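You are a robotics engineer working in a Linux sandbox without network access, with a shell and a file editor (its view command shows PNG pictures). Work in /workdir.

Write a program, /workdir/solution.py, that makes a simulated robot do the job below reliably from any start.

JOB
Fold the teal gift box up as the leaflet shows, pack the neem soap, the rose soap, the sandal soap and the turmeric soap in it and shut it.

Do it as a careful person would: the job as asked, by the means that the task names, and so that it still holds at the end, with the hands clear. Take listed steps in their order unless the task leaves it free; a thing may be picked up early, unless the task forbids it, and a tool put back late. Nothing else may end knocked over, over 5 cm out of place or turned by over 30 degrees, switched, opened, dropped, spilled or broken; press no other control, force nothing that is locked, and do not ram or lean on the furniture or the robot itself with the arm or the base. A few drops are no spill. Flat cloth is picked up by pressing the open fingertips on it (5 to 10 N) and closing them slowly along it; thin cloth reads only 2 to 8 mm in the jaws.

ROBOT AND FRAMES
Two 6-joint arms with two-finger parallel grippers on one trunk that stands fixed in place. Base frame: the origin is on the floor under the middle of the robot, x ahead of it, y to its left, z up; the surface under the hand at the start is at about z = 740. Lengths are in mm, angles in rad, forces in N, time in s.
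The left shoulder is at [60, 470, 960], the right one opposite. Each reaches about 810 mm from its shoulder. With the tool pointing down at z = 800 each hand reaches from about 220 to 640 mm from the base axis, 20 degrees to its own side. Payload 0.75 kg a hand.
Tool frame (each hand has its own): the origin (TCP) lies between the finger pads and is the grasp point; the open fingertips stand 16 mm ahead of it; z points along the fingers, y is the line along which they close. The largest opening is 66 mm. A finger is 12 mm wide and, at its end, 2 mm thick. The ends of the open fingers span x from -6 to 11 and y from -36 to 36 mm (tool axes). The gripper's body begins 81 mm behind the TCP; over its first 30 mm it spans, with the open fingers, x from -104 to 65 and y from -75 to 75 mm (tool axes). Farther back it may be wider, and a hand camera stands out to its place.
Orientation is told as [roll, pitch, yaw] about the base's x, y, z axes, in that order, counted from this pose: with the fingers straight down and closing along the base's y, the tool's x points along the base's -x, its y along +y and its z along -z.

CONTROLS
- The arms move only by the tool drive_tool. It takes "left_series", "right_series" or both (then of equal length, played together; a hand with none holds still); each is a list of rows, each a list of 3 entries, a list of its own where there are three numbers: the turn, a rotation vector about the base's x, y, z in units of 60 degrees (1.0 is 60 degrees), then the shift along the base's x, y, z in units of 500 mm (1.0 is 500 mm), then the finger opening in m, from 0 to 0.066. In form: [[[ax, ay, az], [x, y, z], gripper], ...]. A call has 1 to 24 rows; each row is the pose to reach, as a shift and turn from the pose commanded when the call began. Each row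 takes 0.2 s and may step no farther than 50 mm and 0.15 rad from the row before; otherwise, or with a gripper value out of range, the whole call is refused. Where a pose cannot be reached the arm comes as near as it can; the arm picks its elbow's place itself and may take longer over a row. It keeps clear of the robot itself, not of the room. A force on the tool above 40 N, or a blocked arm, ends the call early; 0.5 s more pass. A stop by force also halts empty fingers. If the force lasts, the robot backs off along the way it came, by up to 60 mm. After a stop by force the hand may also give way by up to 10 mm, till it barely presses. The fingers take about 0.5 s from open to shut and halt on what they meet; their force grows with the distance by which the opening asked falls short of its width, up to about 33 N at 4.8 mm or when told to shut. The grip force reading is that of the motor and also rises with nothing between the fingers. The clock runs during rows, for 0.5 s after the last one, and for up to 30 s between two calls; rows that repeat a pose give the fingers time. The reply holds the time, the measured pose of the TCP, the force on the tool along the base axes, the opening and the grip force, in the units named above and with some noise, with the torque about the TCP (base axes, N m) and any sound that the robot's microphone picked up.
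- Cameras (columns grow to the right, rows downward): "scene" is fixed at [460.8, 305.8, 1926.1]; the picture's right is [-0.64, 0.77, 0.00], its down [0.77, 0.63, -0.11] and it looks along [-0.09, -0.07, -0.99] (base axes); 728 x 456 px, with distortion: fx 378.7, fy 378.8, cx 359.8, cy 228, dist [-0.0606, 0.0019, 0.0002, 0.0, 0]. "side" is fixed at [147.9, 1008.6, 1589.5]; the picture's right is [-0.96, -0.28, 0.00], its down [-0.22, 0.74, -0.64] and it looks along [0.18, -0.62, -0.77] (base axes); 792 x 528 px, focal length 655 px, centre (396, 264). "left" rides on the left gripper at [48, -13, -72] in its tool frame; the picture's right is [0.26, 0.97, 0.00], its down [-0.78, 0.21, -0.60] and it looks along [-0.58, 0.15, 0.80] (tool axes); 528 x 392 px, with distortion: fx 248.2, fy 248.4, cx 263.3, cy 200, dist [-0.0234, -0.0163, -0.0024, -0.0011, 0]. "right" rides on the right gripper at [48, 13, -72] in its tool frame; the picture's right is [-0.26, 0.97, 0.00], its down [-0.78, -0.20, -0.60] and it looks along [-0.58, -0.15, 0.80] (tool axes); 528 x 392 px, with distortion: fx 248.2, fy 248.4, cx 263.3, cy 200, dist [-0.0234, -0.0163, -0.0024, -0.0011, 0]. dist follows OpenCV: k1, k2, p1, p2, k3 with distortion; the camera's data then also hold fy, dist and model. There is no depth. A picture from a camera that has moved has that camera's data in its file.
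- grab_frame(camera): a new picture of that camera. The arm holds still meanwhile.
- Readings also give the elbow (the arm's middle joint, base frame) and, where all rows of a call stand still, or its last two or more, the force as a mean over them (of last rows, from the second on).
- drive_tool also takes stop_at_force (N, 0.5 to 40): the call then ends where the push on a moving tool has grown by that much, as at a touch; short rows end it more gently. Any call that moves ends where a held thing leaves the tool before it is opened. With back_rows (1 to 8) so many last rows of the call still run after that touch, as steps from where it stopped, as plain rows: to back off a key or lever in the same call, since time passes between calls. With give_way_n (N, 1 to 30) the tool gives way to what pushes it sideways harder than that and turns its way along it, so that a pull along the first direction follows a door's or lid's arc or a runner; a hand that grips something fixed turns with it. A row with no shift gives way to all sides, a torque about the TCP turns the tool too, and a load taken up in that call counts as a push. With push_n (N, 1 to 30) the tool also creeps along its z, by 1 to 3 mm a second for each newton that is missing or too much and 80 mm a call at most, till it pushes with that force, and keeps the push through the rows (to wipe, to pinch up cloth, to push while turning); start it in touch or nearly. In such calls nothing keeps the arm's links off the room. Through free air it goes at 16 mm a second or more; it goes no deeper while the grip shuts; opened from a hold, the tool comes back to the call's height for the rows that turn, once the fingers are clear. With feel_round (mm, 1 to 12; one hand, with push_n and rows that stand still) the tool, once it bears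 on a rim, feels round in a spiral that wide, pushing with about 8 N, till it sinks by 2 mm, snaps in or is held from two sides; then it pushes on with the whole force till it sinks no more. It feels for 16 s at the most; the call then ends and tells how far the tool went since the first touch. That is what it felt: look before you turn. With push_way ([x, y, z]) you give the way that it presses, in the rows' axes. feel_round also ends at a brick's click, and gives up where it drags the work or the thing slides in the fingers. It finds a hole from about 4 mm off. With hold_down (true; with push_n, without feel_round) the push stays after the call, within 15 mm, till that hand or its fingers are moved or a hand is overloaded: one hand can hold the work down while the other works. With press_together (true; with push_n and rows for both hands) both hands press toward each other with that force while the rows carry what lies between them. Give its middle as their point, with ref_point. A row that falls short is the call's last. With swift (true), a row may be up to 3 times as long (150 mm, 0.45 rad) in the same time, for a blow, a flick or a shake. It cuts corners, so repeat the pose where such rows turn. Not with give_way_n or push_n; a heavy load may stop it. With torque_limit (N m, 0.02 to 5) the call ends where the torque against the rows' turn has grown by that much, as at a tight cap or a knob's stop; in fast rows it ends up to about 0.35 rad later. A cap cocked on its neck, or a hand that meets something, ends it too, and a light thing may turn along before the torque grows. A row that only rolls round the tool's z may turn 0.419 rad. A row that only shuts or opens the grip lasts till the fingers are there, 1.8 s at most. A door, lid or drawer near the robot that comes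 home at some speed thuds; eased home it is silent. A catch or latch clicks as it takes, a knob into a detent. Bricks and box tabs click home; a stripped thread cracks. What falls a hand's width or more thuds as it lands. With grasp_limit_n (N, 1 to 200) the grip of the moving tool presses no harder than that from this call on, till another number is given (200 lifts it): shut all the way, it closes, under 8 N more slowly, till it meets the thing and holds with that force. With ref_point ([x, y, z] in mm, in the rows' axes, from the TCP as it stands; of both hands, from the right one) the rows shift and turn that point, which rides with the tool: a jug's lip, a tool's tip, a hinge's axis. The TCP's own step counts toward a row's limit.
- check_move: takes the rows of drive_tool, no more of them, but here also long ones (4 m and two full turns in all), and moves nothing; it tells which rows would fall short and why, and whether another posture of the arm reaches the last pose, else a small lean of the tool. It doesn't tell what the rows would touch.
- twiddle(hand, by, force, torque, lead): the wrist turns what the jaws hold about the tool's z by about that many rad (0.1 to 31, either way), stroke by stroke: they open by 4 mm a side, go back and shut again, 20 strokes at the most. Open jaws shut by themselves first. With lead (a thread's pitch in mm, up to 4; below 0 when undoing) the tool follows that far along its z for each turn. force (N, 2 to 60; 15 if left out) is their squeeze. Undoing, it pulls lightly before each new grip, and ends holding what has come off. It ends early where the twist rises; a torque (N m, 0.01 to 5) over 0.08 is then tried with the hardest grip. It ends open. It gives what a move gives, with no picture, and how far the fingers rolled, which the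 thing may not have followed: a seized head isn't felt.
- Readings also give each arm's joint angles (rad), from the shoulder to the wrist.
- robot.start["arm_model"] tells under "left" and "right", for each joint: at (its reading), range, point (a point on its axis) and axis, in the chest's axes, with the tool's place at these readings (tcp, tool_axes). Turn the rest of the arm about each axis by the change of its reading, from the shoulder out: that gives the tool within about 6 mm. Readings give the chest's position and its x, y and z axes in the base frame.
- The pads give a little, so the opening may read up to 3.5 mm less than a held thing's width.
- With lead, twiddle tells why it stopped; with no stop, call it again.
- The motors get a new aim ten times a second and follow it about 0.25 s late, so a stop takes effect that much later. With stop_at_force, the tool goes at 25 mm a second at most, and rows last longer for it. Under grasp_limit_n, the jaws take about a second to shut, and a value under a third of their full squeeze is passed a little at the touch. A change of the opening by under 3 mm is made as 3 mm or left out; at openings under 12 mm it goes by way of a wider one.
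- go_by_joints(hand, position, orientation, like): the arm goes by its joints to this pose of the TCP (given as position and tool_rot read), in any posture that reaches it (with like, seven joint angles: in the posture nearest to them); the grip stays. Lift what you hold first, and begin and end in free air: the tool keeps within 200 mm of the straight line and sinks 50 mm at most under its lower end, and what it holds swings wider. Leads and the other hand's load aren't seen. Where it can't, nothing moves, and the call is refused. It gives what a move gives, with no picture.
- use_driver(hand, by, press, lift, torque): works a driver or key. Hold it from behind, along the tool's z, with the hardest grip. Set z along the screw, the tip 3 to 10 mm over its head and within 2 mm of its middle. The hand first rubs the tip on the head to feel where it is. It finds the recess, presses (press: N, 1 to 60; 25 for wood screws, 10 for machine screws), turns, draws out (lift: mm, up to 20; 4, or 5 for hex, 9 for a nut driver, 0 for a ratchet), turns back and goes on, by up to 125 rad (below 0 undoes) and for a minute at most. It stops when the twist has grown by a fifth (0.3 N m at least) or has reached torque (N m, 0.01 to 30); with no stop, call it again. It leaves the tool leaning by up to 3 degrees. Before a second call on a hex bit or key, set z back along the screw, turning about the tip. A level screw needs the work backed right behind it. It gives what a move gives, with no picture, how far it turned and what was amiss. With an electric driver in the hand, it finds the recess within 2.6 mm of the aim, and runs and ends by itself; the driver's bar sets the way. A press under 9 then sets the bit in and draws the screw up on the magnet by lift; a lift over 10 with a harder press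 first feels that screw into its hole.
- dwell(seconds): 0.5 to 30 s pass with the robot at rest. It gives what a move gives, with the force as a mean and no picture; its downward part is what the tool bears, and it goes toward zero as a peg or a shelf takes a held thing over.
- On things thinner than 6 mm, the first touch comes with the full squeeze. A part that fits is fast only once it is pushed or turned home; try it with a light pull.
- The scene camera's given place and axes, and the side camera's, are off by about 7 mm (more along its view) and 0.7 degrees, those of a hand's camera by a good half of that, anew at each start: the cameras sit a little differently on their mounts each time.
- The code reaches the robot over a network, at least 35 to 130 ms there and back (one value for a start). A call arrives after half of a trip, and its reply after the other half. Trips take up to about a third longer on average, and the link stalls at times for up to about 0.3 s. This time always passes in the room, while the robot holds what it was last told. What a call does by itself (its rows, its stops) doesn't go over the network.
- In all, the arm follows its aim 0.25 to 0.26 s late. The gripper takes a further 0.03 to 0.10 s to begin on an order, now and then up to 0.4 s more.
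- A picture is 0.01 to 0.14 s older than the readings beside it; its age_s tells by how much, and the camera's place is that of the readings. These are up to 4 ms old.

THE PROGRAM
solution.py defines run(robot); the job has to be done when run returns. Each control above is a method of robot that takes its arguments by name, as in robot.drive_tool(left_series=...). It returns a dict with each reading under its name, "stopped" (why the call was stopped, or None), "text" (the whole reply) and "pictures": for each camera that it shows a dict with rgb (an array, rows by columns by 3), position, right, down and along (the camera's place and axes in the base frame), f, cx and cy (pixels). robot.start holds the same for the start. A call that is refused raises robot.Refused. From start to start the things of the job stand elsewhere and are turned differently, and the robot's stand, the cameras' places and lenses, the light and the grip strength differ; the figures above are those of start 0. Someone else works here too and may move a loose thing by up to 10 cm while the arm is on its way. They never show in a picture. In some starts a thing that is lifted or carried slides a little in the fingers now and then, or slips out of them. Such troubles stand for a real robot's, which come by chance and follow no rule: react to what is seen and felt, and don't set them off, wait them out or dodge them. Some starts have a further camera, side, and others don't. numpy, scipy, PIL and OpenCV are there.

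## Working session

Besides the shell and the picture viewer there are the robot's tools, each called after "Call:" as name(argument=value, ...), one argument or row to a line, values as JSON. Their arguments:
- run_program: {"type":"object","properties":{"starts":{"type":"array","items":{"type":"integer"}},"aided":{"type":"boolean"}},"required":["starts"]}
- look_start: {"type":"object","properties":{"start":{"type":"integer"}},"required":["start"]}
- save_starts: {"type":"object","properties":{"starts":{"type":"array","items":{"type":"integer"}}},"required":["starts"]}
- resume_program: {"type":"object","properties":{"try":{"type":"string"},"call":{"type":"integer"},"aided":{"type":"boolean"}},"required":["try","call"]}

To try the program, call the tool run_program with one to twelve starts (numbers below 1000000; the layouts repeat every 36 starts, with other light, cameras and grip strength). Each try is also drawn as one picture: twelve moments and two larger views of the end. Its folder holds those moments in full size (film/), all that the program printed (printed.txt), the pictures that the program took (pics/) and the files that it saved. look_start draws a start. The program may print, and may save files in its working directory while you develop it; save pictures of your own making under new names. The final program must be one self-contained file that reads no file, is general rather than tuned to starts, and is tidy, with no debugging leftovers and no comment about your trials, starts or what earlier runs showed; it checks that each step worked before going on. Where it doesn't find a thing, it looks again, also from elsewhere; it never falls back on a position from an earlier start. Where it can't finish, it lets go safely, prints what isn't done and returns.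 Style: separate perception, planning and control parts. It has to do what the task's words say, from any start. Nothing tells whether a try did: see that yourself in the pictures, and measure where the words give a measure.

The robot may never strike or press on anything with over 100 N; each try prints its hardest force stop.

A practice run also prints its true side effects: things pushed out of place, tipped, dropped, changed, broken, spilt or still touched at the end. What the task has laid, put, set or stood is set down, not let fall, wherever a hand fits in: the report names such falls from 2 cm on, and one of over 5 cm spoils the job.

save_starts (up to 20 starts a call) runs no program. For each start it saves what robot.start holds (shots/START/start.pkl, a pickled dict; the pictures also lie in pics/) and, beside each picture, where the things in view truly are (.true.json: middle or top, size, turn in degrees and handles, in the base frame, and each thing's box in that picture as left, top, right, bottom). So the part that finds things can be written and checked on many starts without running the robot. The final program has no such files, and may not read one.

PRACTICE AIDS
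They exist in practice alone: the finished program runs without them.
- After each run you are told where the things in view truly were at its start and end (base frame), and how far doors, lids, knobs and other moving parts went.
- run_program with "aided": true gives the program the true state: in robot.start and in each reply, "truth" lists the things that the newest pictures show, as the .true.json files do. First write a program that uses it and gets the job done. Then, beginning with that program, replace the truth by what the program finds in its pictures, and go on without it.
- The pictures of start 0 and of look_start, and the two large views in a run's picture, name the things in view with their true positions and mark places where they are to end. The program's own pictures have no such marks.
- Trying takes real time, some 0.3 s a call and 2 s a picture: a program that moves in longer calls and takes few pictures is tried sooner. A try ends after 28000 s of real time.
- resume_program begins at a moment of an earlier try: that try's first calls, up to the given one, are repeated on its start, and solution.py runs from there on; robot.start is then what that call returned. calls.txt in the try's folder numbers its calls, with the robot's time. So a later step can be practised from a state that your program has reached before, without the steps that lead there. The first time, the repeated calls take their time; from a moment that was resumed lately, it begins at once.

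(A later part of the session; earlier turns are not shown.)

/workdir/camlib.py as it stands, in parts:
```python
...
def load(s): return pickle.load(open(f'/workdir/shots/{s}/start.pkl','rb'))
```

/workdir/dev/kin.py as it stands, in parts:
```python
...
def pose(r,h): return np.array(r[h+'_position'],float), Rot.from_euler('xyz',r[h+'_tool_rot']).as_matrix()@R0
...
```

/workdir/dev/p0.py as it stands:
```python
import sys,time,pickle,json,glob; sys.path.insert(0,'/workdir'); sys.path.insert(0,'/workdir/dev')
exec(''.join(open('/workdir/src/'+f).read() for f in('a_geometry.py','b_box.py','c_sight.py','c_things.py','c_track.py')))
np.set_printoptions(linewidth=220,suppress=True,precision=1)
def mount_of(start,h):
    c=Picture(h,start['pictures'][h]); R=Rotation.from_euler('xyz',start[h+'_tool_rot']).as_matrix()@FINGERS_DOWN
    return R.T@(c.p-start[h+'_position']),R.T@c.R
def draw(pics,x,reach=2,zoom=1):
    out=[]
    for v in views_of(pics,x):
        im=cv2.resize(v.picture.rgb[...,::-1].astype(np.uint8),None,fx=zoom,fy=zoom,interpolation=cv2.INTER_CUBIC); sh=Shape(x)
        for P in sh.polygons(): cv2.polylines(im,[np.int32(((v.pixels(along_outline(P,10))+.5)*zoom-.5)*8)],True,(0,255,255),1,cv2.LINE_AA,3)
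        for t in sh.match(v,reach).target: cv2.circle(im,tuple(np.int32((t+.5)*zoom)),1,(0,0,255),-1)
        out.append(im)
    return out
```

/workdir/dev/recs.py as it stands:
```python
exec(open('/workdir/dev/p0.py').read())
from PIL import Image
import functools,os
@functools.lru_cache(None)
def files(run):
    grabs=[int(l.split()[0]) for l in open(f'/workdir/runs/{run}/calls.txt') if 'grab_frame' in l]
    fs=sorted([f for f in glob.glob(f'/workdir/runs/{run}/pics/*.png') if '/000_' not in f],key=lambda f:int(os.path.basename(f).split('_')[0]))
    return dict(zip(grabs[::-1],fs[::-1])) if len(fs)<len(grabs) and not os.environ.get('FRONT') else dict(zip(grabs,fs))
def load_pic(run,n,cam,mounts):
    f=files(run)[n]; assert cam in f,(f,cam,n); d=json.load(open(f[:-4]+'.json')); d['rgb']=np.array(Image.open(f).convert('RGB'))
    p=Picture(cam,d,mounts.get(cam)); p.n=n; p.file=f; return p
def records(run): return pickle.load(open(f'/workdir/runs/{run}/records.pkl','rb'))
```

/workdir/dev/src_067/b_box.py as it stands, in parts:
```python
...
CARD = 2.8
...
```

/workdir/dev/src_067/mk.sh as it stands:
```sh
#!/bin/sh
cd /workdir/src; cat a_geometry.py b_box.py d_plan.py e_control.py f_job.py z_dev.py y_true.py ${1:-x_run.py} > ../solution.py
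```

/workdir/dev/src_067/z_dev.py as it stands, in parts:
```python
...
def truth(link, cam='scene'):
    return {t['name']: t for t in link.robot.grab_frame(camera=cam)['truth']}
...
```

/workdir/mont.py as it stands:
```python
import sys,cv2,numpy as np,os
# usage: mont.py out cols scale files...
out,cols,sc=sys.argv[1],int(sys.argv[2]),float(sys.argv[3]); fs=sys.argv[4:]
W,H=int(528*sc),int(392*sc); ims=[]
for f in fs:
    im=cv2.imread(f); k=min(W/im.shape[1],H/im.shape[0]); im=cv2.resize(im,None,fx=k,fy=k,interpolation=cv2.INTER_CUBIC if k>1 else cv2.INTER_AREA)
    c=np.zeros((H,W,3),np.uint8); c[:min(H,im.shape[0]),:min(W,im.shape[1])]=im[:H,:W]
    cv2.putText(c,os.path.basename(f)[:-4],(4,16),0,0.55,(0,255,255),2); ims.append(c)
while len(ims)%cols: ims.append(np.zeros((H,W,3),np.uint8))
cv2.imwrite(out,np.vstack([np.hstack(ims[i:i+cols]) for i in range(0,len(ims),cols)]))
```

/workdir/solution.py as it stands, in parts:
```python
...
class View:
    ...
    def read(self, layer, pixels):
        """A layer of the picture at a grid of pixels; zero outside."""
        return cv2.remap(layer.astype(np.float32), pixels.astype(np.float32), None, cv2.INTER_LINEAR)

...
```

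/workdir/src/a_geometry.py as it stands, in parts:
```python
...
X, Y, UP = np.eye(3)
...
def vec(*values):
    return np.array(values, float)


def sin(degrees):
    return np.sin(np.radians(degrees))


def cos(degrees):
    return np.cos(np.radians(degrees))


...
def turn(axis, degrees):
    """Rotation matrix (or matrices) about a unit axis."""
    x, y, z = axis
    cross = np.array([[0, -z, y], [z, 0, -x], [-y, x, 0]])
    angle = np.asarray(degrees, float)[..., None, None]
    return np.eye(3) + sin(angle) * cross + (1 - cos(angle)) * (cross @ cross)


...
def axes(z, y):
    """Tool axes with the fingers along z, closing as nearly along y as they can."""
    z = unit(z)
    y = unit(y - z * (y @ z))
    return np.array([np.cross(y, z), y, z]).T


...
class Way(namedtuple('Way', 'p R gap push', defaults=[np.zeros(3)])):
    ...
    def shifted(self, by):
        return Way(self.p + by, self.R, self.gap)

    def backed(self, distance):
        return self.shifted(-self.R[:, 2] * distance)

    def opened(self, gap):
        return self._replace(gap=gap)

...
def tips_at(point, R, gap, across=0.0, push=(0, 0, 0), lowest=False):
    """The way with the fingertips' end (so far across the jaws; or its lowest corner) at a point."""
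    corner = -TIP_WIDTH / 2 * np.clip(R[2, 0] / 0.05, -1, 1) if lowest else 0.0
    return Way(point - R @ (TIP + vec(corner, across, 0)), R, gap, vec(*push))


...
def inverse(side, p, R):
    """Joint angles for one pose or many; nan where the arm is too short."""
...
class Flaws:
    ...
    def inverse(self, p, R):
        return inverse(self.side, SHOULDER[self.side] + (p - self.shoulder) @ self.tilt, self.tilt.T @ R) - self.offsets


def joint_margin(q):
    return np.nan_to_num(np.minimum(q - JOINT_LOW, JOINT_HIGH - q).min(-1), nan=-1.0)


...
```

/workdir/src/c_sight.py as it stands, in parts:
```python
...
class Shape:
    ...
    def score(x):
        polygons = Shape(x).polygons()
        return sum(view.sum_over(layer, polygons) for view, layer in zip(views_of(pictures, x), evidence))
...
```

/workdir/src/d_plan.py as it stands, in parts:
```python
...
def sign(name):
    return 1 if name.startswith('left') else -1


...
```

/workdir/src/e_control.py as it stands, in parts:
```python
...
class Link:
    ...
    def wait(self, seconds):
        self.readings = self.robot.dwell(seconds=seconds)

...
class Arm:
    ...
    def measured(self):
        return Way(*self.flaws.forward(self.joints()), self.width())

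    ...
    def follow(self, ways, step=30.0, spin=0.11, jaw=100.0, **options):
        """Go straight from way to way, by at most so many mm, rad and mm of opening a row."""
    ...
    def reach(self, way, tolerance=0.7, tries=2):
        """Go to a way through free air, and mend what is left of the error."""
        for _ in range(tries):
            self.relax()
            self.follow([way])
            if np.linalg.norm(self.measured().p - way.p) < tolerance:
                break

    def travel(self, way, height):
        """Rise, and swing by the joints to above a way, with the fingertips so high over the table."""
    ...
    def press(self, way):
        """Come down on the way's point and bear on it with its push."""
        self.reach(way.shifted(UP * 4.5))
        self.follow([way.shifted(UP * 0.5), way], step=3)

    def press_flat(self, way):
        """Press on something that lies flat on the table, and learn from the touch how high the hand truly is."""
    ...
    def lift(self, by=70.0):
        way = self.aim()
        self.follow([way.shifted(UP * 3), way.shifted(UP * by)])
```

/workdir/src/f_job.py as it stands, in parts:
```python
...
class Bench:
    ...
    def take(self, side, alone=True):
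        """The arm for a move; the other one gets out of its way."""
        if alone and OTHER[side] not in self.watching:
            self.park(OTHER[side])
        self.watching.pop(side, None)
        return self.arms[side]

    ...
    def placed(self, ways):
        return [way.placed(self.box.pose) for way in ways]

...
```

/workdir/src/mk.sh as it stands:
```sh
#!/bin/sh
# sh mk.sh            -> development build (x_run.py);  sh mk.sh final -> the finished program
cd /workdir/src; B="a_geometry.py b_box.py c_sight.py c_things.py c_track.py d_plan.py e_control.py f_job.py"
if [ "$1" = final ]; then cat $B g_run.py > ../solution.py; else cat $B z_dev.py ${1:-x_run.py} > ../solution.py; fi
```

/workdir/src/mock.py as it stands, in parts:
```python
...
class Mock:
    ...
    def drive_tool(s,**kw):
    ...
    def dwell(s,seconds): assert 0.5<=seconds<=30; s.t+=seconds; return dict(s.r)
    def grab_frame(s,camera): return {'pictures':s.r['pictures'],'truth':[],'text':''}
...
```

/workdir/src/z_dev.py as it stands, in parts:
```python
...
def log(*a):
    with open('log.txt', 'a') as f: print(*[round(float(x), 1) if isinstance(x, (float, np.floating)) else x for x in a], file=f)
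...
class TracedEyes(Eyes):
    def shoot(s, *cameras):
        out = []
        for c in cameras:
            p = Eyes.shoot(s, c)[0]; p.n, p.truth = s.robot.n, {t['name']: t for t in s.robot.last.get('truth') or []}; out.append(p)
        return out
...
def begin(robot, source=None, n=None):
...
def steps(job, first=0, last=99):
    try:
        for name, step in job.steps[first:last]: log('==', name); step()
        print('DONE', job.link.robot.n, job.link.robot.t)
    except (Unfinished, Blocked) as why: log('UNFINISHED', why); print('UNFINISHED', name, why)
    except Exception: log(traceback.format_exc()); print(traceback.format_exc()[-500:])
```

```bash
cd /workdir/src
python3 - <<'E'
import pickle
for s in (1,2,4,5):
    d=pickle.load(open(f'/workdir/shots/{s}/start.pkl','rb')); print(s,d['right_position'])
E
cat > x_run.py <<'E'
def run(robot):
    job = begin(robot); steps(job, 0, 1)
    kind = KINDS[int(np.argmin([abs(robot.start['right_position'][1] - y) for y in YS]))]
    log('kind', kind)
    arm = job.take('left')
    def height():
        th = job.eyes.shoot('left')[0].truth.get('teal gift box'); return th and (th['centre'], th['tilt'])
    def way(force, lean, sideways, gap):
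        R = axes(vec(-sin(lean), 0, -cos(lean)), Y if sideways else X)
        ways = [tips_at(vec(0, 20, CARD - 0.5), R @ turn(UP, s), gap, push=-force * UP, lowest=True, across=0 if not gap else -(gap / 2 + 2.5) * np.sign((R @ turn(UP, s))[2, 1])) for s in (0, 180)]
        return max([w.placed(job.box.pose) for w in ways], key=lambda w: joint_margin(inverse('left', w.p, w.R)))
    for lean, sideways, gap in kind:
        arm.travel(way(12, lean, sideways, gap), 60); arm.press_flat(way(12, lean, sideways, gap)); arm.lift(20)
        for force in (16, 22, 28, 34):
            w = way(force, lean, sideways, gap)
            try:
                arm.reach(w.shifted(UP * 4.5)); f0 = vec(*job.link.readings['left_force']); arm.press(w); job.link.wait(1)
                f1 = vec(*job.link.readings['left_force']); z = arm.measured().p[2] - w.p[2]
                arm.follow([w._replace(p=w.p + turn(UP, job.box.pose[2]) @ X * -6), w], step=3)
            except Blocked as why: log('blocked', why); f1 = f0; z = 0
            arm.lift(20); h = height()
            with np.printoptions(precision=1): log(lean, sideways, gap, force, 'F', f1 - f0, 'z', z, h)
            if h and (h[1] > 2 or h[0][2] > 747):
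                log('STUCK'); job.eyes.shoot('scene', 'right')
                arm.follow([w._replace(push=0 * UP)], step=5); arm.follow([w.backed(6).shifted(-UP * 3), w.backed(25)], step=3); log(' backed', height())
                arm.follow([w._replace(push=0 * UP)], step=5); up = way(0, 0, sideways, gap); arm.follow([up]); arm.lift(20); log(' upright', height())
                arm.follow([up]); arm.follow([up.opened(40), up.opened(0)]); arm.lift(20); h = height(); log(' opened', h)
                if h and (h[1] > 2 or h[0][2] > 747): return
                break
KINDS = [[(45, 0, 0), (30, 0, 0)], [(45, 1, 0), (45, 0, 50)], [(45, 0, 50), (45, 1, 0)], [(35, 0, 0), (45, 0, 0)]]
E
```

```text
1 [358.6, -215.7, 1051.6]
2 [338.2, -104.9, 1003.5]
4 [358.8, -215.0, 1065.6]
5 [390.5, -265.0, 1055.1]
```

```bash
cd /workdir/src; python3 - <<'E'
import pickle
for s in (7,8):
    d=pickle.load(open(f'/workdir/shots/{s}/start.pkl','rb')); print(s,d['right_position'])
E
echo 'YS = [-215.7, -104.9, -265.0]' >> x_run.py; sh mk.sh; python3 -c "import ast;ast.parse(open('../solution.py').read())"
```

```text
7 [405.6, -290.4, 1039.0]
8 [324.0, -143.8, 1052.5]
```

Call:
run_program(
  starts=[1,2,5],
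  aided=true,
)

```text
start 1: the program ran to its end; ended at 242 s after 166 calls; force stops 4, the hardest at 47 N; side effects: soap dish was pushed out of place; picture: runs/073_start1/film.png
truly, at the start (base frame, mm): teal gift box middle [298.0, 138.0, 741.0], turned -88.0 degrees; neem soap middle [380.0, -218.0, 754.0], turned 73.0 degrees; teal gift box inside top [300.0, 138.0, 743.0], turned -88.0 degrees; rose soap middle [459.0, -246.0, 754.0], turned 68.0 degrees; sandal soap middle [415.0, -120.0, 754.0], turned 66.0 degrees; turmeric soap middle [494.0, -148.0, 754.0], turned 72.0 degrees; teal gift box back wall middle [389.0, 142.0, 741.0], turned to -0.0 degrees (shut 90.0, open 0.0); teal gift box right side middle [304.0, 13.0, 741.0], turned to 0.0 degrees (shut 90.0, open 0.0); teal gift box right back ear middle [394.0, 17.0, 741.0], turned to 0.0 degrees (shut 90.0, open 0.0); teal gift box front wall middle [208.0, 135.0, 741.0], turned to -0.0 degrees (shut 90.0, open 0.0); guest soap tray middle [437.0, -183.0, 747.0], turned -20.0 degrees; teal gift box lid middle [474.0, 146.0, 741.0], turned to -0.0 degrees (shut 90.0, open 0.0); teal gift box left side middle [293.0, 264.0, 741.0], turned to 0.0 degrees (shut 90.0, open 0.0); teal gift box wall top middle [180.0, 133.0, 741.0], turned to -0.0 degrees (shut 90.0, open 0.0); teal gift box left back ear middle [383.0, 268.0, 741.0], turned to 0.0 degrees (shut 90.0, open 0.0); teal gift box right front ear middle [211.0, 9.0, 741.0], turned to -0.0 degrees (shut 90.0, open 0.0)
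truly, at the end (base frame, mm): teal gift box middle [314.0, 78.0, 742.0], turned -88.0 degrees; neem soap middle [493.0, -321.0, 754.0], turned 73.0 degrees; teal gift box inside top [316.0, 78.0, 743.0], turned -88.0 degrees; rose soap middle [572.0, -350.0, 754.0], turned 68.0 degrees; sandal soap middle [528.0, -223.0, 754.0], turned 66.0 degrees; turmeric soap middle [607.0, -252.0, 754.0], turned 72.0 degrees; teal gift box back wall middle [405.0, 81.0, 742.0], turned to -0.0 degrees (shut 90.0, open 0.0); teal gift box front wall middle [223.0, 75.0, 742.0], turned to 0.0 degrees (shut 90.0, open 0.0); teal gift box left side middle [310.0, 204.0, 742.0], turned to 0.0 degrees (shut 90.0, open 0.0); teal gift box wall top middle [196.0, 74.0, 742.0], turned to -0.0 degrees (shut 90.0, open 0.0); teal gift box left back ear middle [400.0, 206.0, 742.0], turned to 0.0 degrees (shut 90.0, open 0.0); teal gift box left front ear middle [217.0, 200.0, 742.0], turned to 0.0 degrees (shut 90.0, open 0.0); teal gift box right side middle [318.0, -48.0, 742.0], turned to 0.0 degrees (shut 90.0, open 0.0); teal gift box inner wall middle [169.0, 73.0, 742.0], turned to -0.0 degrees (shut 90.0, open 0.0); teal gift box right back ear middle [408.0, -45.0, 742.0], turned to 0.0 degrees (shut 90.0, open 0.0); teal gift box lid middle [490.0, 83.0, 742.0], turned to -0.0 degrees (shut 90.0, open 0.0)
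truly, parts that move: teal gift box back wall turns from 90 (shut) to 0 (open) degrees: -0 at the start, -0 to -0 on the way, -0 at the end; teal gift box right side turns from 90 (shut) to 0 (open) degrees: 0 at the start, 0 to 0 on the way, 0 at the end; teal gift box right back ear turns from 90 (shut) to 0 (open) degrees: 0 at the start, 0 to 0 on the way, 0 at the end; teal gift box front wall turns from 90 (shut) to 0 (open) degrees: -0 at the start, -0 to -0 on the way, 0 at the end; teal gift box lid turns from 90 (shut) to 0 (open) degrees: -0 at the start, -0 to -0 on the way, -0 at the end; teal gift box left side turns from 90 (shut) to 0 (open) degrees: 0 at the start, 0 to 0 on the way, 0 at the end; teal gift box wall top turns from 90 (shut) to 0 (open) degrees: -0 at the start, -0 to -0 on the way, -0 at the end; teal gift box left back ear turns from 90 (shut) to 0 (open) degrees: 0 at the start, 0 to 0 on the way, 0 at the end
DONE 89 151.3

start 2: the program crashed; ended at 170 s after 91 calls; force stops 0; side effects: soap dish was pushed out of place; picture: runs/073_start2/film.png
truly, at the start (base frame, mm): teal gift box middle [301.0, 260.0, 741.0], turned -107.0 degrees; neem soap middle [395.0, 9.0, 754.0], turned 3.0 degrees; teal gift box inside top [302.0, 260.0, 743.0], turned -107.0 degrees; rose soap middle [395.0, -75.0, 754.0], turned -2.0 degrees; sandal soap middle [499.0, 9.0, 754.0], turned -4.0 degrees; turmeric soap middle [499.0, -75.0, 754.0], turned 2.0 degrees; teal gift box left back ear middle [424.0, 353.0, 741.0], turned to 0.0 degrees (shut 90.0, open 0.0); teal gift box back wall middle [387.0, 233.0, 741.0], turned to -0.0 degrees (shut 90.0, open 0.0); teal gift box left side middle [338.0, 380.0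, 741.0], turned to 0.0 degrees (shut 90.0, open 0.0); teal gift box left lid wing middle [506.0, 316.0, 741.0], turned to 0.0 degrees (shut 90.0, open 0.0); guest soap tray middle [447.0, -33.0, 747.0], turned -90.0 degrees; teal gift box lid middle [469.0, 207.0, 741.0], turned to -0.0 degrees (shut 90.0, open 0.0); teal gift box left front ear middle [250.0, 408.0, 741.0], turned to -0.0 degrees (shut 90.0, open 0.0); teal gift box lid flap middle [546.0, 183.0, 741.0], turned to 0.0 degrees (shut 90.0, open 0.0); teal gift box front wall middle [214.0, 287.0, 741.0], turned to -0.0 degrees (shut 90.0, open 0.0); teal gift box right back ear middle [349.0, 113.0, 741.0], turned to 0.0 degrees (shut 90.0, open 0.0)
truly, at the end (base frame, mm): teal gift box middle [332.0, 57.0, 741.0], turned -107.0 degrees; neem soap middle [631.0, -203.0, 754.0], turned 1.0 degrees; teal gift box inside top [334.0, 56.0, 743.0], turned -107.0 degrees; rose soap middle [627.0, -287.0, 754.0], turned -4.0 degrees; sandal soap middle [735.0, -207.0, 754.0], turned -6.0 degrees; turmeric soap middle [731.0, -291.0, 754.0], turned 0.0 degrees; guest soap tray middle [681.0, -247.0, 747.0], turned -92.0 degrees; teal gift box right lid wing middle [471.0, -104.0, 742.0], turned to 0.0 degrees (shut 90.0, open 0.0); teal gift box right back ear middle [383.0, -89.0, 742.0], turned to 0.0 degrees (shut 90.0, open 0.0); teal gift box left front ear middle [279.0, 204.0, 742.0], turned to 0.0 degrees (shut 90.0, open 0.0); teal gift box left side middle [368.0, 177.0, 742.0], turned to 0.0 degrees (shut 90.0, open 0.0); teal gift box right side middle [296.0, -64.0, 742.0], turned to 0.0 degrees (shut 90.0, open 0.0); teal gift box lid flap middle [579.0, -16.0, 742.0], turned to 0.0 degrees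 (shut 90.0, open 0.0)
truly, parts that move: teal gift box left back ear turns from 90 (shut) to 0 (open) degrees: 0 at the start, 0 to 0 on the way, 0 at the end; teal gift box back wall turns from 90 (shut) to 0 (open) degrees: -0 at the start, -0 to -0 on the way, 0 at the end; teal gift box left side turns from 90 (shut) to 0 (open) degrees: 0 at the start, 0 to 0 on the way, 0 at the end; teal gift box left lid wing turns from 90 (shut) to 0 (open) degrees: 0 at the start, 0 to 0 on the way, 0 at the end; teal gift box lid turns from 90 (shut) to 0 (open) degrees: -0 at the start, -0 to -0 on the way, 0 at the end; teal gift box left front ear turns from 90 (shut) to 0 (open) degrees: -0 at the start, -0 to -0 on the way, 0 at the end; teal gift box lid flap turns from 90 (shut) to 0 (open) degrees: 0 at the start, 0 to 0 on the way, 0 at the end; teal gift box front wall turns from 90 (shut) to 0 (open) degrees: -0 at the start, -0 to -0 on the way, 0 at the end
DONE 91 169.6
Traceback (most recent call last):
  File "solution.py", line 1930, in run
    arm.travel(way(12, lean, sideways, gap), 60); arm.press_flat(way(12, lean, sideways, gap)); arm.lift(20)
    ~~~~~~~~~~^^^^^^^^^^^^^^^^^^^^^^^^^^^^^^^^^^
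  File "solution.py", line 1254, in travel
    rise, fall = [self.state.q, *above(self.aim())], [self.solve(way), *above(way)]
                                                      ~~~~~~~~~~^^^^^
  File "solution.py", line 1183, in solve
    raise Blocked('out of reach')
<run_path>.Blocked: out of reach

start 5: the program ran to its end; ended at 233 s after 155 calls; force stops 4, the hardest at 50 N; side effects: soap dish was pushed out of place; picture: runs/073_start5/film.png
truly, at the start (base frame, mm): teal gift box middle [331.0, 87.0, 741.0], turned -78.0 degrees; neem soap middle [501.0, -264.0, 754.0], turned 170.0 degrees; teal gift box inside top [333.0, 87.0, 743.0], turned -78.0 degrees; rose soap middle [520.0, -182.0, 754.0], turned 165.0 degrees; sandal soap middle [400.0, -241.0, 754.0], turned 163.0 degrees; turmeric soap middle [418.0, -159.0, 754.0], turned 169.0 degrees; teal gift box right side middle [357.0, -36.0, 741.0], turned to 0.0 degrees (shut 90.0, open 0.0); teal gift box back wall middle [420.0, 106.0, 741.0], turned to -0.0 degrees (shut 90.0, open 0.0); teal gift box right back ear middle [445.0, -17.0, 741.0], turned to 0.0 degrees (shut 90.0, open 0.0); teal gift box front wall middle [242.0, 68.0, 741.0], turned to -0.0 degrees (shut 90.0, open 0.0); teal gift box right front ear middle [267.0, -55.0, 741.0], turned to -0.0 degrees (shut 90.0, open 0.0); teal gift box wall top middle [216.0, 63.0, 741.0], turned to -0.0 degrees (shut 90.0, open 0.0); guest soap tray middle [460.0, -211.0, 747.0], turned 77.0 degrees; teal gift box lid middle [504.0, 124.0, 741.0], turned to -0.0 degrees (shut 90.0, open 0.0); teal gift box inner wall middle [189.0, 57.0, 741.0], turned to -0.0 degrees (shut 90.0, open 0.0); teal gift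 box left side middle [305.0, 210.0, 741.0], turned to 0.0 degrees (shut 90.0, open 0.0)
truly, at the end (base frame, mm): teal gift box middle [333.0, 97.0, 742.0], turned -79.0 degrees; neem soap middle [620.0, -350.0, 754.0], turned 170.0 degrees; teal gift box inside top [334.0, 97.0, 743.0], turned -79.0 degrees; rose soap middle [639.0, -268.0, 754.0], turned 165.0 degrees; sandal soap middle [519.0, -326.0, 754.0], turned 163.0 degrees; turmeric soap middle [538.0, -245.0, 754.0], turned 169.0 degrees; teal gift box front wall middle [244.0, 79.0, 742.0], turned to 0.0 degrees (shut 90.0, open 0.0); teal gift box back wall middle [422.0, 115.0, 742.0], turned to -0.0 degrees (shut 90.0, open 0.0); teal gift box left side middle [308.0, 220.0, 742.0], turned to 0.0 degrees (shut 90.0, open 0.0); teal gift box wall top middle [217.0, 74.0, 742.0], turned to -0.0 degrees (shut 90.0, open 0.0); teal gift box right side middle [358.0, -26.0, 742.0], turned to 0.0 degrees (shut 90.0, open 0.0); teal gift box left front ear middle [217.0, 202.0, 742.0], turned to 0.0 degrees (shut 90.0, open 0.0); teal gift box inner wall middle [191.0, 68.0, 742.0], turned to -0.0 degrees (shut 90.0, open 0.0); teal gift box left back ear middle [396.0, 238.0, 742.0], turned to 0.0 degrees (shut 90.0, open 0.0); teal gift box right front ear middle [267.0, -44.0, 742.0], turned to 0.0 degrees (shut 90.0, open 0.0); teal gift box right back ear middle [446.0, -8.0, 742.0], turned to 0.0 degrees (shut 90.0, open 0.0)
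truly, parts that move: teal gift box right side turns from 90 (shut) to 0 (open) degrees: 0 at the start, 0 to 0 on the way, 0 at the end; teal gift box back wall turns from 90 (shut) to 0 (open) degrees: -0 at the start, -0 to -0 on the way, -0 at the end; teal gift box right back ear turns from 90 (shut) to 0 (open) degrees: 0 at the start, 0 to 0 on the way, 0 at the end; teal gift box front wall turns from 90 (shut) to 0 (open) degrees: -0 at the start, -0 to -0 on the way, 0 at the end; teal gift box right front ear turns from 90 (shut) to 0 (open) degrees: -0 at the start, -0 to -0 on the way, 0 at the end; teal gift box wall top turns from 90 (shut) to 0 (open) degrees: -0 at the start, -0 to -0 on the way, -0 at the end; teal gift box lid turns from 90 (shut) to 0 (open) degrees: -0 at the start, -0 to -0 on the way, -0 at the end; teal gift box inner wall turns from 90 (shut) to 0 (open) degrees: -0 at the start, -0 to -0 on the way, -0 at the end
DONE 76 137.0
```

```bash
cd /workdir/runs; for s in 1 5; do sed -n '/kind/,$p' 073_start$s/log.txt | cut -c1-170; done; grep -e cal -e tray 073_start*/log.txt | cut -c1-120
```

```text
kind [(45, 0, 0), (30, 0, 0)]
   touch left -0.5 err [0.5, -0.4, 0.5]
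45 0 0 16 F [-0.9  0.5 21.8] z 0.7 ([313.0, 74.0, 742.0], 0)
45 0 0 22 F [-3.8  3.1 28.4] z 0.8 ([314.0, 75.0, 742.0], 0)
  !! 118 ['l'] stopped in row 6 (left hand): the force on the tool passed its limit a [] [ 14 -12   0]
blocked stopped in row 6 (left hand): the force on the tool passed its limit at 42 N (the readings are from after the stop); the commanded pose is now the measured one
45 0 0 28 F [0. 0. 0.] z 0 ([314.0, 75.0, 742.0], 0)
  !! 125 ['l'] stopped in row 7 (left hand): the force on the tool passed its limit a [] [ 13 -10   0]
blocked stopped in row 7 (left hand): the force on the tool passed its limit at 47 N (the readings are from after the stop); the commanded pose is now the measured one
45 0 0 34 F [0. 0. 0.] z 0 ([314.0, 75.0, 742.0], 0)
   touch left -0.3 err [1.6, -0.8, 0.5]
30 0 0 16 F [ 0.1 -1.2 19.3] z 0.7 ([314.0, 75.0, 742.0], 0)
30 0 0 22 F [ 18.3 -20.9  22.6] z 0.5 ([314.0, 77.0, 742.0], 0)
  !! 157 ['l'] stopped in row 6 (left hand): the force on the tool passed its limit a [] [-1  1  1]
blocked stopped in row 6 (left hand): the force on the tool passed its limit at 40 N (the readings are from after the stop); the commanded pose is now the measured one
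30 0 0 28 F [0. 0. 0.] z 0 ([314.0, 77.0, 742.0], 0)
  !! 164 ['l'] stopped in row 7 (left hand): the force on the tool passed its limit a [] [-3  4  2]
blocked stopped in row 7 (left hand): the force on the tool passed its limit at 45 N (the readings are from after the stop); the commanded pose is now the measured one
30 0 0 34 F [0. 0. 0.] z 0 ([314.0, 78.0, 742.0], 0)
kind [(45, 0, 50), (45, 1, 0)]
   touch left 0.3 err [3.2, -1.9, 0.5]
45 0 50 16 F [ 1.4 -2.  19.9] z -0.5 ([331.0, 88.0, 742.0], 0)
45 0 50 22 F [-7.6  1.3 25.1] z -0.8 ([334.0, 90.0, 742.0], 0)
  !! 106 ['l'] stopped in row 4 (left hand): the force on the tool passed its limit a [] [-2  3  4]
blocked stopped in row 4 (left hand): the force on the tool passed its limit at 43 N (the readings are from after the stop); the commanded pose is now the measured one
45 0 50 28 F [0. 0. 0.] z 0 ([335.0, 89.0, 742.0], 0)
  !! 113 ['l'] stopped in row 7 (left hand): the force on the tool passed its limit a [] [-7  6  0]
blocked stopped in row 7 (left hand): the force on the tool passed its limit at 48 N (the readings are from after the stop); the commanded pose is now the measured one
45 0 50 34 F [0. 0. 0.] z 0 ([332.0, 92.0, 742.0], 0)
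   touch left -0.1 err [-0.0, -0.6, 0.5]
45 1 0 16 F [-3.4  3.3 21.9] z 0.4 ([332.0, 93.0, 742.0], 0)
45 1 0 22 F [ 21.4 -20.7  20.5] z 0.4 ([334.0, 95.0, 742.0], 0)
  !! 146 ['l'] stopped in row 5 (left hand): the force on the tool passed its limit a [] [ 5 -3  2]
blocked stopped in row 5 (left hand): the force on the tool passed its limit at 43 N (the readings are from after the stop); the commanded pose is now the measured one
45 1 0 28 F [0. 0. 0.] z 0 ([334.0, 96.0, 742.0], 0)
  !! 153 ['l'] stopped in row 7 (left hand): the force on the tool passed its limit a [] [-6  6  4]
blocked stopped in row 7 (left hand): the force on the tool passed its limit at 50 N (the readings are from after the stop); the commanded pose is now the measured one
45 1 0 34 F [0. 0. 0.] z 0 ([333.0, 97.0, 742.0], 0)
073_start1/log.txt:6 t9 cal [305 137   2] e [ 7.4 -0.3  0.5] 416/2  6.3s
073_start1/log.txt:6 t9 cal [305 137   2] e [ 7.5 -0.6  0.5] 419/2  1.0s
073_start1/log.txt:20 t32 cal [305 137   2] e [ 7.4 -0.9  0.5] 435/3  0.9s
073_start1/log.txt:20 t32 cal [305 140   2] e [7.5 2.8 0.2] 746/9  1.6s
073_start1/log.txt:  tray [ 446. -182.  161.] [10.  1.  1.]
073_start1/log.txt:  slide_tray [ 446. -290.  161.  560. -290.  161.]
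073_start1/log.txt:  tray [ 558. -286.  160.] [8. 0. 0.]
073_start1/log.txt:89 t151 cal [320  70   2] e [ 5.6 -1.   0.3] 462/1  1.1s
073_start1/log.txt:89 t151 cal [323  71   2] e [ 8.2  0.5 -0.1] 1205/8  5.1s
073_start2/log.txt:6 t9 cal [311 270 -17] e [10.6 10.3 -0.2] 345/0  6.5s
073_start2/log.txt:6 t9 cal [313 270 -17] e [12.6 11.  -0.2] 338/0  0.9s
073_start2/log.txt:21 t35 cal [313 270 -17] e [12.1 10.1 -0. ] 342/2  0.9s
073_start2/log.txt:21 t35 cal [308 263 -17] e [7.1 3.8 0.1] 579/4  1.9s
073_start2/log.txt:  tray [454. -32.  90.] [7. 1. 0.]
073_start2/log.txt:  slide_tray [ 454. -250.   90.  690. -250.   90.]
073_start2/log.txt:  tray [ 692. -246.   87.] [12.  2. -1.]
073_start2/log.txt:91 t170 cal [337  66 -16] e [ 5.9  9.8 -0.3] 407/1  0.9s
073_start2/log.txt:91 t170 cal [340  60 -16] e [ 8.2  3.6 -0. ] 927/11  4.2s
073_start5/log.txt:6 t9 cal [333  87  11] e [ 2.6  0.9 -0.4] 419/6  6.3s
073_start5/log.txt:6 t9 cal [333  87  11] e [ 2.7  0.9 -0.4] 410/6  0.9s
073_start5/log.txt:20 t33 cal [333  88  11] e [ 2.9  1.3 -0.3] 412/6  0.9s
073_start5/log.txt:20 t33 cal [333  88  11] e [ 2.4  1.6 -0.4] 723/12  1.8s
073_start5/log.txt:  tray [ 459. -213.   78.] [-1. -2.  1.]
073_start5/log.txt:  slide_tray [ 459. -300.   78.  580. -300.   78.]
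073_start5/log.txt:  tray [ 580. -302.   76.] [ 1. -4. -1.]
073_start5/log.txt:76 t137 cal [333  87  11] e [ 2.5  0.8 -0.3] 428/4  0.9s
073_start5/log.txt:76 t137 cal [330  88  12] e [-0.2  1.5  0.1] 1134/49  3.1s
```

```bash
cd /workdir/runs; sed -n '/roll_front/,$p' 072_start3/log.txt | cut -c1-200 | head -50; echo; tail -22 072_start10/log.txt | cut -c1-200
```

```text
  roll_front
   hover 508 left [ 0.6 -1.8 -0.2] 20/0 
   touch left -3.2 err [1.5, -1.4, 0.5]
  raise_wall
   hover 515 right [ 0.9 -0.8 -0.2] 25/7 
   pinch 2.0 19.5
526 t993 look [345 -50  93] e [0.4 0.8 0.3] 167/27  fw=25(21) 0.8s
   hover 529 right [ 0.4 -0.7 -0.6] 14/1 
      534 L1634 r err [-4. -1. -3.] w 66.0/66 g 0.1 F [  6.  -9. -10.] | [-1.  0. -0.] fw=88 wt=60 iw=4 ls=80 lbe=86 rs=83 rfe=94 rbe=83
      538 L1635 r err [ 4. -4.  8.] w 29.6/29 g 3.1 F [ 6. -5. 10.] | [-1. -1. -0.] fw=90 wt=99 iw=46 rs=90 rfe=90
      541 L1636 r err [ 2. -1. -1.] w 33.0/33 g 1.1 F [ 7. -4.  6.] | [-1. -1. -0.] iw=56
      544 L1638 r err [-4. -1.  1.] w 11.2/0 g 31.8 F [ 7. -8.  4.] | [-1. -1.  0.] wt=69 iw=111
  !! 545 ['r']  ['heard: click, click'] [ 0 -1 -8]
552 t1033 look [256 432 -71] e [-27.3  15.6 -76. ] 14/383 UNSOUND fw=47(89) wt=60(81) iw=40(98) ls=86(80) rs=83(90) rfe=82(90) 13.9s
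  free_hands
564 t1061 look [479 282 100] e [ 197.5 -137.5   95.6] 1/737 UNSOUND fw=38(89) wt=-24(81) iw=25(98) ls=86(80) rs=83(90) rfe=82(90) 16.6s
  free_hands
576 t1095 look [275 411 -62] e [ -9.5  -8.3 -68. ] 18/617 UNSOUND fw=28(89) wt=44(81) iw=2(98) ls=86(80) rs=83(90) rfe=82(90) 18.2s
  free_hands
UNFINISHED the box is not to be seen

133 t241 look [353  67   9] e [ 0.2 -0.3 -0.1] 465/1  ls=41(42) lfe=5(0) lbe=1(0) 1.0s
  bend left [-35. 102.] -1
   hover 136 left [ 2.   0.3 -0.3] 20/2 
   touch left 0.0 err [-0.5, -0.3, 0.5]
   widths 14.2 66.0
149 t274 look [355  63   9] e [ 0.5  0.4 -0. ] 470/0  ls=83(82) lfe=1(-1) lbe=0(-1) 0.9s
  carry [370. -50.  25.]
   hover 152 left [-0.1  1.  -0.3] 22/0 
   pinch 2.0 25.8
162 t297 look [369 -50  24] e [ 0.3  0.1 -0.1] 452/2  0.3s
  prise right [ -35. -102.] 1
   hover 166 right [1.4 0.5 0.1] 25/13 
   touch right 0.1 err [-0.1, -1.3, 0.5]
   widths 66.0 59.2
   widths 66.0 19.0
179 t330 look [  65 -365  -84] e [-489.4    8.1  -12.6] 0/194 UNSOUND rs=24(24) rfe=0(0) rbe=1(0) 7.2s
  free_hands
191 t352 look [ 660 -313  -99] e [111.   62.9 -28.5] 1/479 UNSOUND rs=-20(24) rfe=40(0) rbe=-3(0) 11.7s
  free_hands
203 t382 look [ 759 -364 -171] e [ 209.5   13.  -100.1] 19/329 UNSOUND rs=20(24) rfe=52(0) rbe=-35(0) 11.6s
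  free_hands
UNFINISHED out of reach
```

```bash
cd /workdir/runs; sed -n '162,180p' 072_start10/calls.txt | cut -c1-260; cd ..; python3 - <<'E'
exec(open('/workdir/dev/recs.py').read())
f=files('072_start10'); print({k:os.path.basename(v) for k,v in f.items() if 160<k<192})
E
```

```text
162 297.4 s grab_frame
163 303.0 s drive_tool
164 304.2 s drive_tool
165 304.3 s grab_frame
166 304.6 s grab_frame
167 305.7 s drive_tool
168 306.6 s drive_tool
169 308.2 s drive_tool
170 309.6 s drive_tool
171 310.7 s dwell
172 315.0 s drive_tool
173 319.6 s dwell
174 321.4 s drive_tool
175 324.3 s drive_tool
176 329.8 s drive_tool
177 329.9 s grab_frame
178 330.1 s grab_frame
179 330.3 s grab_frame
180 340.8 s drive_tool
{161: '187_left.png', 162: '188_right.png', 165: '191_scene.png', 166: '192_right.png', 177: '204_scene.png', 178: '205_left.png', 179: '206_right.png', 182: '209_left.png', 186: '214_right.png', 189: '217_scene.png', 190: '218_left.png', 191: '219_right.png'}
```

```bash
cd /workdir; python3 mont.py /tmp/m.png 3 1.1 runs/072_start10/pics/192_right.png runs/072_start10/pics/206_right.png runs/072_start10/pics/205_left.png runs/072_start10/pics/214_right.png runs/072_start10/pics/218_left.png runs/072_start10/pics/219_right.png
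```

```text
(no output)
```

View /tmp/m.png

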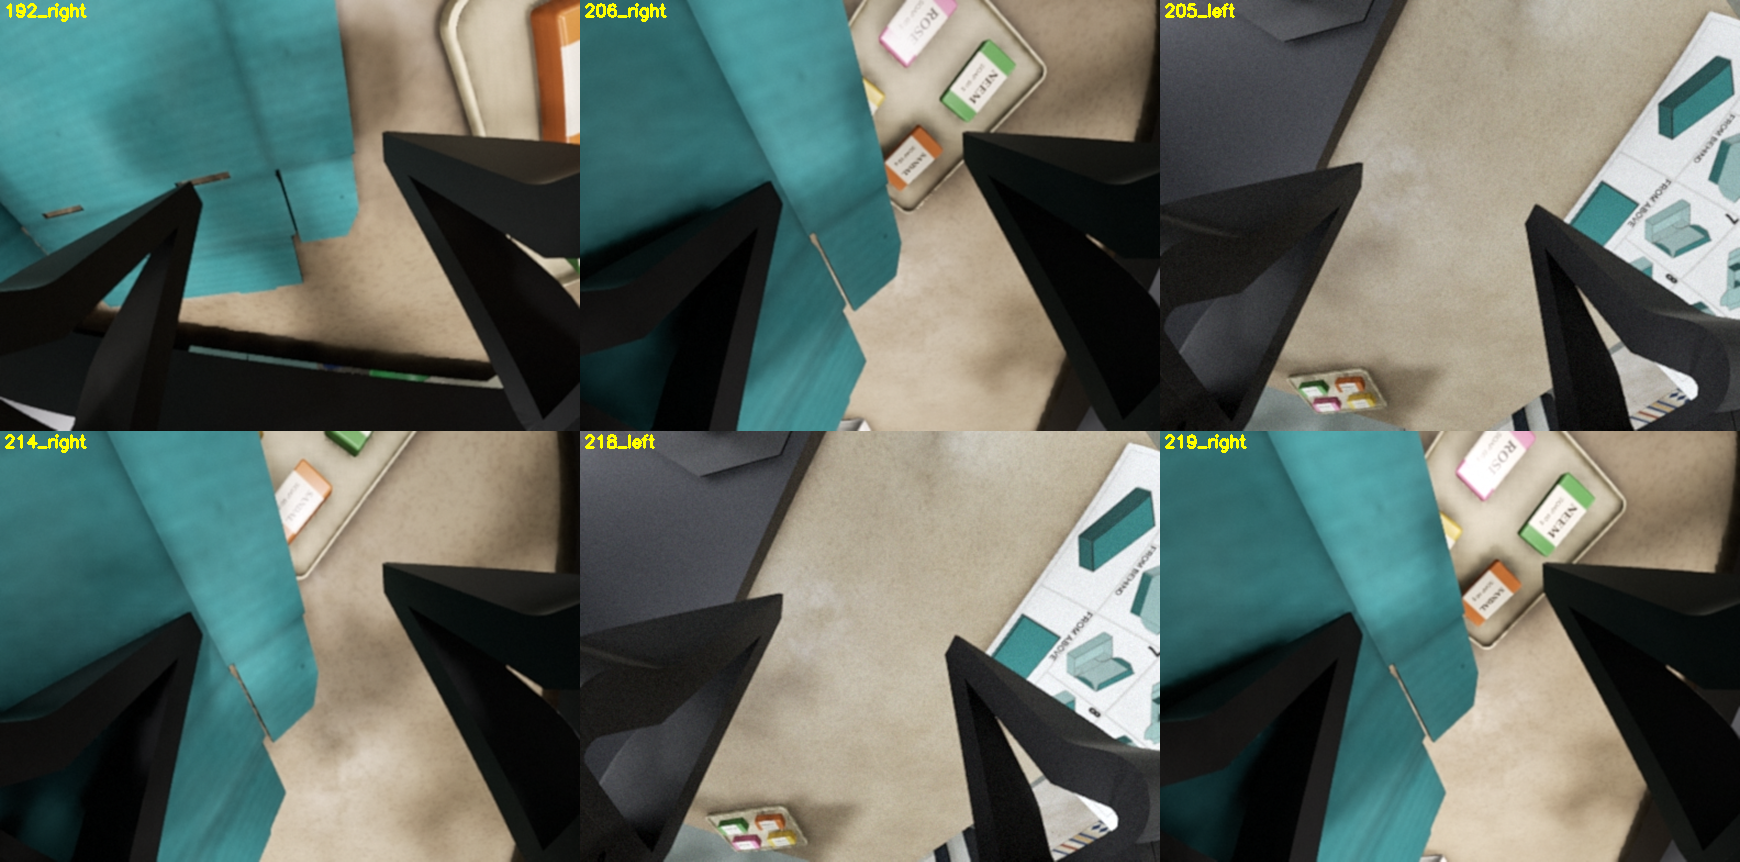

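```bash
cd /workdir/src; cat > x_run.py <<'E'
def run(robot):
    def state(tag, cams=('right',)):
        th = {}
        for c in cams: th.update({t['name']: t for t in robot.grab_frame(camera=c).get('truth') or []})
        r = robot.dwell(seconds=0.5); b = th.get('teal gift box')
        print(tag, b and (b['centre'], b['tilt']), r['right_position'], r['right_width'], r['right_force'], r['right_grip_force'])
    def go(*rows, **k): return robot.drive_tool(right_series=[[[0, 0, 0], [x / 500, y / 500, z / 500], g / 1000] for x, y, z, g in rows], **k)
    state('start', ('right', 'left', 'scene'))
    go((0, 0, 5, 20), (0, 0, 10, 20), (0, 0, 25, 20)); state('lifted', ('right', 'left'))
E
sh mk.sh
```

```text
(no output)
```

Call:
resume_program(
  try="072_start10",
  call=173,
  aided=true,
)

```text
start 10: the program ran to its end; ended at 324 s after 8 calls; force stops 0; side effects: soap dish was pushed out of place; picture: runs/074_start10/film.png
truly, at the start (base frame, mm): teal gift box middle [274.0, 34.0, 741.0], turned -83.0 degrees; neem soap middle [314.0, -264.0, 754.0], turned 48.0 degrees; teal gift box inside top [275.0, 34.0, 743.0], turned -83.0 degrees; rose soap middle [373.0, -323.0, 754.0], turned 43.0 degrees; sandal soap middle [387.0, -190.0, 754.0], turned 41.0 degrees; turmeric soap middle [446.0, -249.0, 754.0], turned 47.0 degrees; teal gift box back wall middle [364.0, 46.0, 741.0], turned to -0.0 degrees (shut 90.0, open 0.0); teal gift box right side middle [289.0, -91.0, 741.0], turned to 0.0 degrees (shut 90.0, open 0.0); teal gift box right back ear middle [379.0, -79.0, 741.0], turned to 0.0 degrees (shut 90.0, open 0.0); teal gift box front wall middle [183.0, 23.0, 741.0], turned to -0.0 degrees (shut 90.0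, open 0.0); teal gift box right front ear middle [198.0, -102.0, 741.0], turned to -0.0 degrees (shut 90.0, open 0.0); teal gift box wall top middle [156.0, 19.0, 741.0], turned to -0.0 degrees (shut 90.0, open 0.0); teal gift box lid middle [448.0, 56.0, 741.0], turned to -0.0 degrees (shut 90.0, open 0.0); teal gift box left side middle [258.0, 159.0, 741.0], turned to 0.0 degrees (shut 90.0, open 0.0); teal gift box inner wall middle [130.0, 16.0, 741.0], turned to -0.0 degrees (shut 90.0, open 0.0); teal gift box right lid wing middle [466.0, -57.0, 741.0], turned to 0.0 degrees (shut 90.0, open 0.0)
truly, at the end (base frame, mm): teal gift box middle [371.0, -56.0, 742.0], turned -66.0 degrees; neem soap middle [371.0, -380.0, 754.0], turned 48.0 degrees; teal gift box inside top [372.0, -55.0, 743.0], turned -66.0 degrees; rose soap middle [431.0, -439.0, 754.0], turned 43.0 degrees; sandal soap middle [445.0, -306.0, 754.0], turned 41.0 degrees; turmeric soap middle [504.0, -366.0, 754.0], turned 47.0 degrees; teal gift box right side middle [420.0, -169.0, 751.0], turned to 24.0 degrees (shut 90.0, open 0.0); teal gift box right front ear middle [335.0, -206.0, 751.0], turned to 0.2 degrees (shut 90.0, open 0.0); teal gift box front wall middle [287.0, -92.0, 742.0], turned to 0.1 degrees (shut 90.0, open 0.0); teal gift box wall top middle [262.0, -103.0, 742.0], turned to -0.0 degrees (shut 90.0, open 0.0); teal gift box inner wall middle [238.0, -114.0, 742.0], turned to -0.0 degrees (shut 90.0, open 0.0); teal gift box right back ear middle [503.0, -133.0, 751.0], turned to 0.1 degrees (shut 90.0, open 0.0); teal gift box back wall middle [454.0, -20.0, 742.0], turned to -0.0 degrees (shut 90.0, open 0.0); teal gift box left side middle [329.0, 40.0, 765.0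], turned to 82.0 degrees (shut 90.0, open 0.0); teal gift box left front ear middle [244.0, 3.0, 765.0], turned to -1.0 degrees (shut 90.0, open 0.0); guest soap tray middle [438.0, -373.0, 747.0], turned -45.0 degrees
truly, parts that move: teal gift box back wall turns from 90 (shut) to 0 (open) degrees: -0 at the start, -0.3 to -0 on the way, -0 at the end; teal gift box right side turns from 90 (shut) to 0 (open) degrees: 0 at the start, 0 to 53.9 on the way, 24 at the end; teal gift box right back ear turns from 90 (shut) to 0 (open) degrees: 0 at the start, 0 to 0.1 on the way, 0.1 at the end; teal gift box front wall turns from 90 (shut) to 0 (open) degrees: -0 at the start, -0 to 0.2 on the way, 0.1 at the end; teal gift box right front ear turns from 90 (shut) to 0 (open) degrees: -0 at the start, -0 to 0.2 on the way, 0.2 at the end; teal gift box wall top turns from 90 (shut) to 0 (open) degrees: -0 at the start, -0 to -0 on the way, -0 at the end; teal gift box lid turns from 90 (shut) to 0 (open) degrees: -0 at the start, -0 to 0.2 on the way, 0.2 at the end; teal gift box left side turns from 90 (shut) to 0 (open) degrees: 0 at the start, 0 to 141 on the way, 82 at the end
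start ([373.0, -54.0, 742.0], 0) [368.8, -151.6, 758.7] 19.0 [-0.4, -4.3, 11.0] 0.0
lifted ([371.0, -56.0, 742.0], 0) [362.6, -155.8, 760.4] 20.5 [8.4, 13.8, -10.0] 0.0
```

```bash
cd /workdir/src; cat > x_run.py <<'E'
def run(robot):
    def state(tag, cams=('right',)):
        th = {}
        for c in cams: th.update({t['name']: t for t in robot.grab_frame(camera=c).get('truth') or []})
        r = robot.dwell(seconds=0.5); b = th.get('teal gift box')
        print(tag, b and (b['centre'], b['tilt']), r['right_position'], r['right_width'], r['right_force'], r['right_grip_force'])
    def go(*rows, **k): return robot.drive_tool(right_series=[[[0, 0, 0], [x / 500, y / 500, z / 500], g / 1000] for x, y, z, g in rows], **k)
    go((0, 0, 5, 20), (0, 0, 10, 20), (0, 0, 25, 20), (0, 0, 45, 20)); state('lifted', ('right', 'left'))
E
sh mk.sh
```

```text
(no output)
```

Call:
resume_program(
  try="072_start10",
  call=173,
  aided=true,
)

```text
start 10: the program ran to its end; ended at 323 s after 4 calls; force stops 0; side effects: soap dish was pushed out of place; picture: runs/075_start10/film.png
truly, at the start (base frame, mm): teal gift box middle [274.0, 34.0, 741.0], turned -83.0 degrees; neem soap middle [314.0, -264.0, 754.0], turned 48.0 degrees; teal gift box inside top [275.0, 34.0, 743.0], turned -83.0 degrees; rose soap middle [373.0, -323.0, 754.0], turned 43.0 degrees; sandal soap middle [387.0, -190.0, 754.0], turned 41.0 degrees; turmeric soap middle [446.0, -249.0, 754.0], turned 47.0 degrees; teal gift box back wall middle [364.0, 46.0, 741.0], turned to -0.0 degrees (shut 90.0, open 0.0); teal gift box right side middle [289.0, -91.0, 741.0], turned to 0.0 degrees (shut 90.0, open 0.0); teal gift box right back ear middle [379.0, -79.0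, 741.0], turned to 0.0 degrees (shut 90.0, open 0.0); teal gift box front wall middle [183.0, 23.0, 741.0], turned to -0.0 degrees (shut 90.0, open 0.0); teal gift box right front ear middle [198.0, -102.0, 741.0], turned to -0.0 degrees (shut 90.0, open 0.0); teal gift box wall top middle [156.0, 19.0, 741.0], turned to -0.0 degrees (shut 90.0, open 0.0); teal gift box lid middle [448.0, 56.0, 741.0], turned to -0.0 degrees (shut 90.0, open 0.0); teal gift box left side middle [258.0, 159.0, 741.0], turned to 0.0 degrees (shut 90.0, open 0.0); teal gift box inner wall middle [130.0, 16.0, 741.0], turned to -0.0 degrees (shut 90.0, open 0.0); teal gift box right lid wing middle [466.0, -57.0, 741.0], turned to 0.0 degrees (shut 90.0, open 0.0)
truly, at the end (base frame, mm): teal gift box middle [371.0, -56.0, 742.0], turned -66.0 degrees; neem soap middle [371.0, -380.0, 754.0], turned 48.0 degrees; teal gift box inside top [373.0, -55.0, 743.0], turned -66.0 degrees; rose soap middle [431.0, -439.0, 754.0], turned 43.0 degrees; sandal soap middle [445.0, -306.0, 754.0], turned 41.0 degrees; turmeric soap middle [504.0, -366.0, 754.0], turned 47.0 degrees; teal gift box right side middle [421.0, -169.0, 751.0], turned to 24.0 degrees (shut 90.0, open 0.0); teal gift box right front ear middle [336.0, -206.0, 751.0], turned to 0.2 degrees (shut 90.0, open 0.0); teal gift box front wall middle [288.0, -92.0, 742.0], turned to 0.1 degrees (shut 90.0, open 0.0); teal gift box wall top middle [263.0, -103.0, 742.0], turned to -0.0 degrees (shut 90.0, open 0.0); teal gift box right back ear middle [503.0, -132.0, 751.0], turned to 0.1 degrees (shut 90.0, open 0.0); teal gift box inner wall middle [238.0, -114.0, 742.0], turned to -0.0 degrees (shut 90.0, open 0.0); teal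 gift box back wall middle [454.0, -19.0, 742.0], turned to 0.0 degrees (shut 90.0, open 0.0); teal gift box left side middle [329.0, 40.0, 765.0], turned to 82.0 degrees (shut 90.0, open 0.0); teal gift box left front ear middle [244.0, 4.0, 765.0], turned to -1.0 degrees (shut 90.0, open 0.0); guest soap tray middle [438.0, -373.0, 747.0], turned -45.0 degrees
truly, parts that move: teal gift box back wall turns from 90 (shut) to 0 (open) degrees: -0 at the start, -0 to -0 on the way, 0 at the end; teal gift box right side turns from 90 (shut) to 0 (open) degrees: 0 at the start, 0 to 24 on the way, 24 at the end; teal gift box right back ear turns from 90 (shut) to 0 (open) degrees: 0 at the start, 0 to 0.1 on the way, 0.1 at the end; teal gift box front wall turns from 90 (shut) to 0 (open) degrees: -0 at the start, -0 to 0.1 on the way, 0.1 at the end; teal gift box right front ear turns from 90 (shut) to 0 (open) degrees: -0 at the start, -0 to 0.2 on the way, 0.2 at the end; teal gift box wall top turns from 90 (shut) to 0 (open) degrees: -0 at the start, -0 to -0 on the way, -0 at the end; teal gift box lid turns from 90 (shut) to 0 (open) degrees: -0 at the start, -0 to -0 on the way, -0 at the end; teal gift box left side turns from 90 (shut) to 0 (open) degrees: 0 at the start, 0 to 82 on the way, 82 at the end
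lifted ([371.0, -56.0, 742.0], 0) [363.3, -155.3, 779.9] 20.5 [9.1, 14.9, -9.6] 0.1
```

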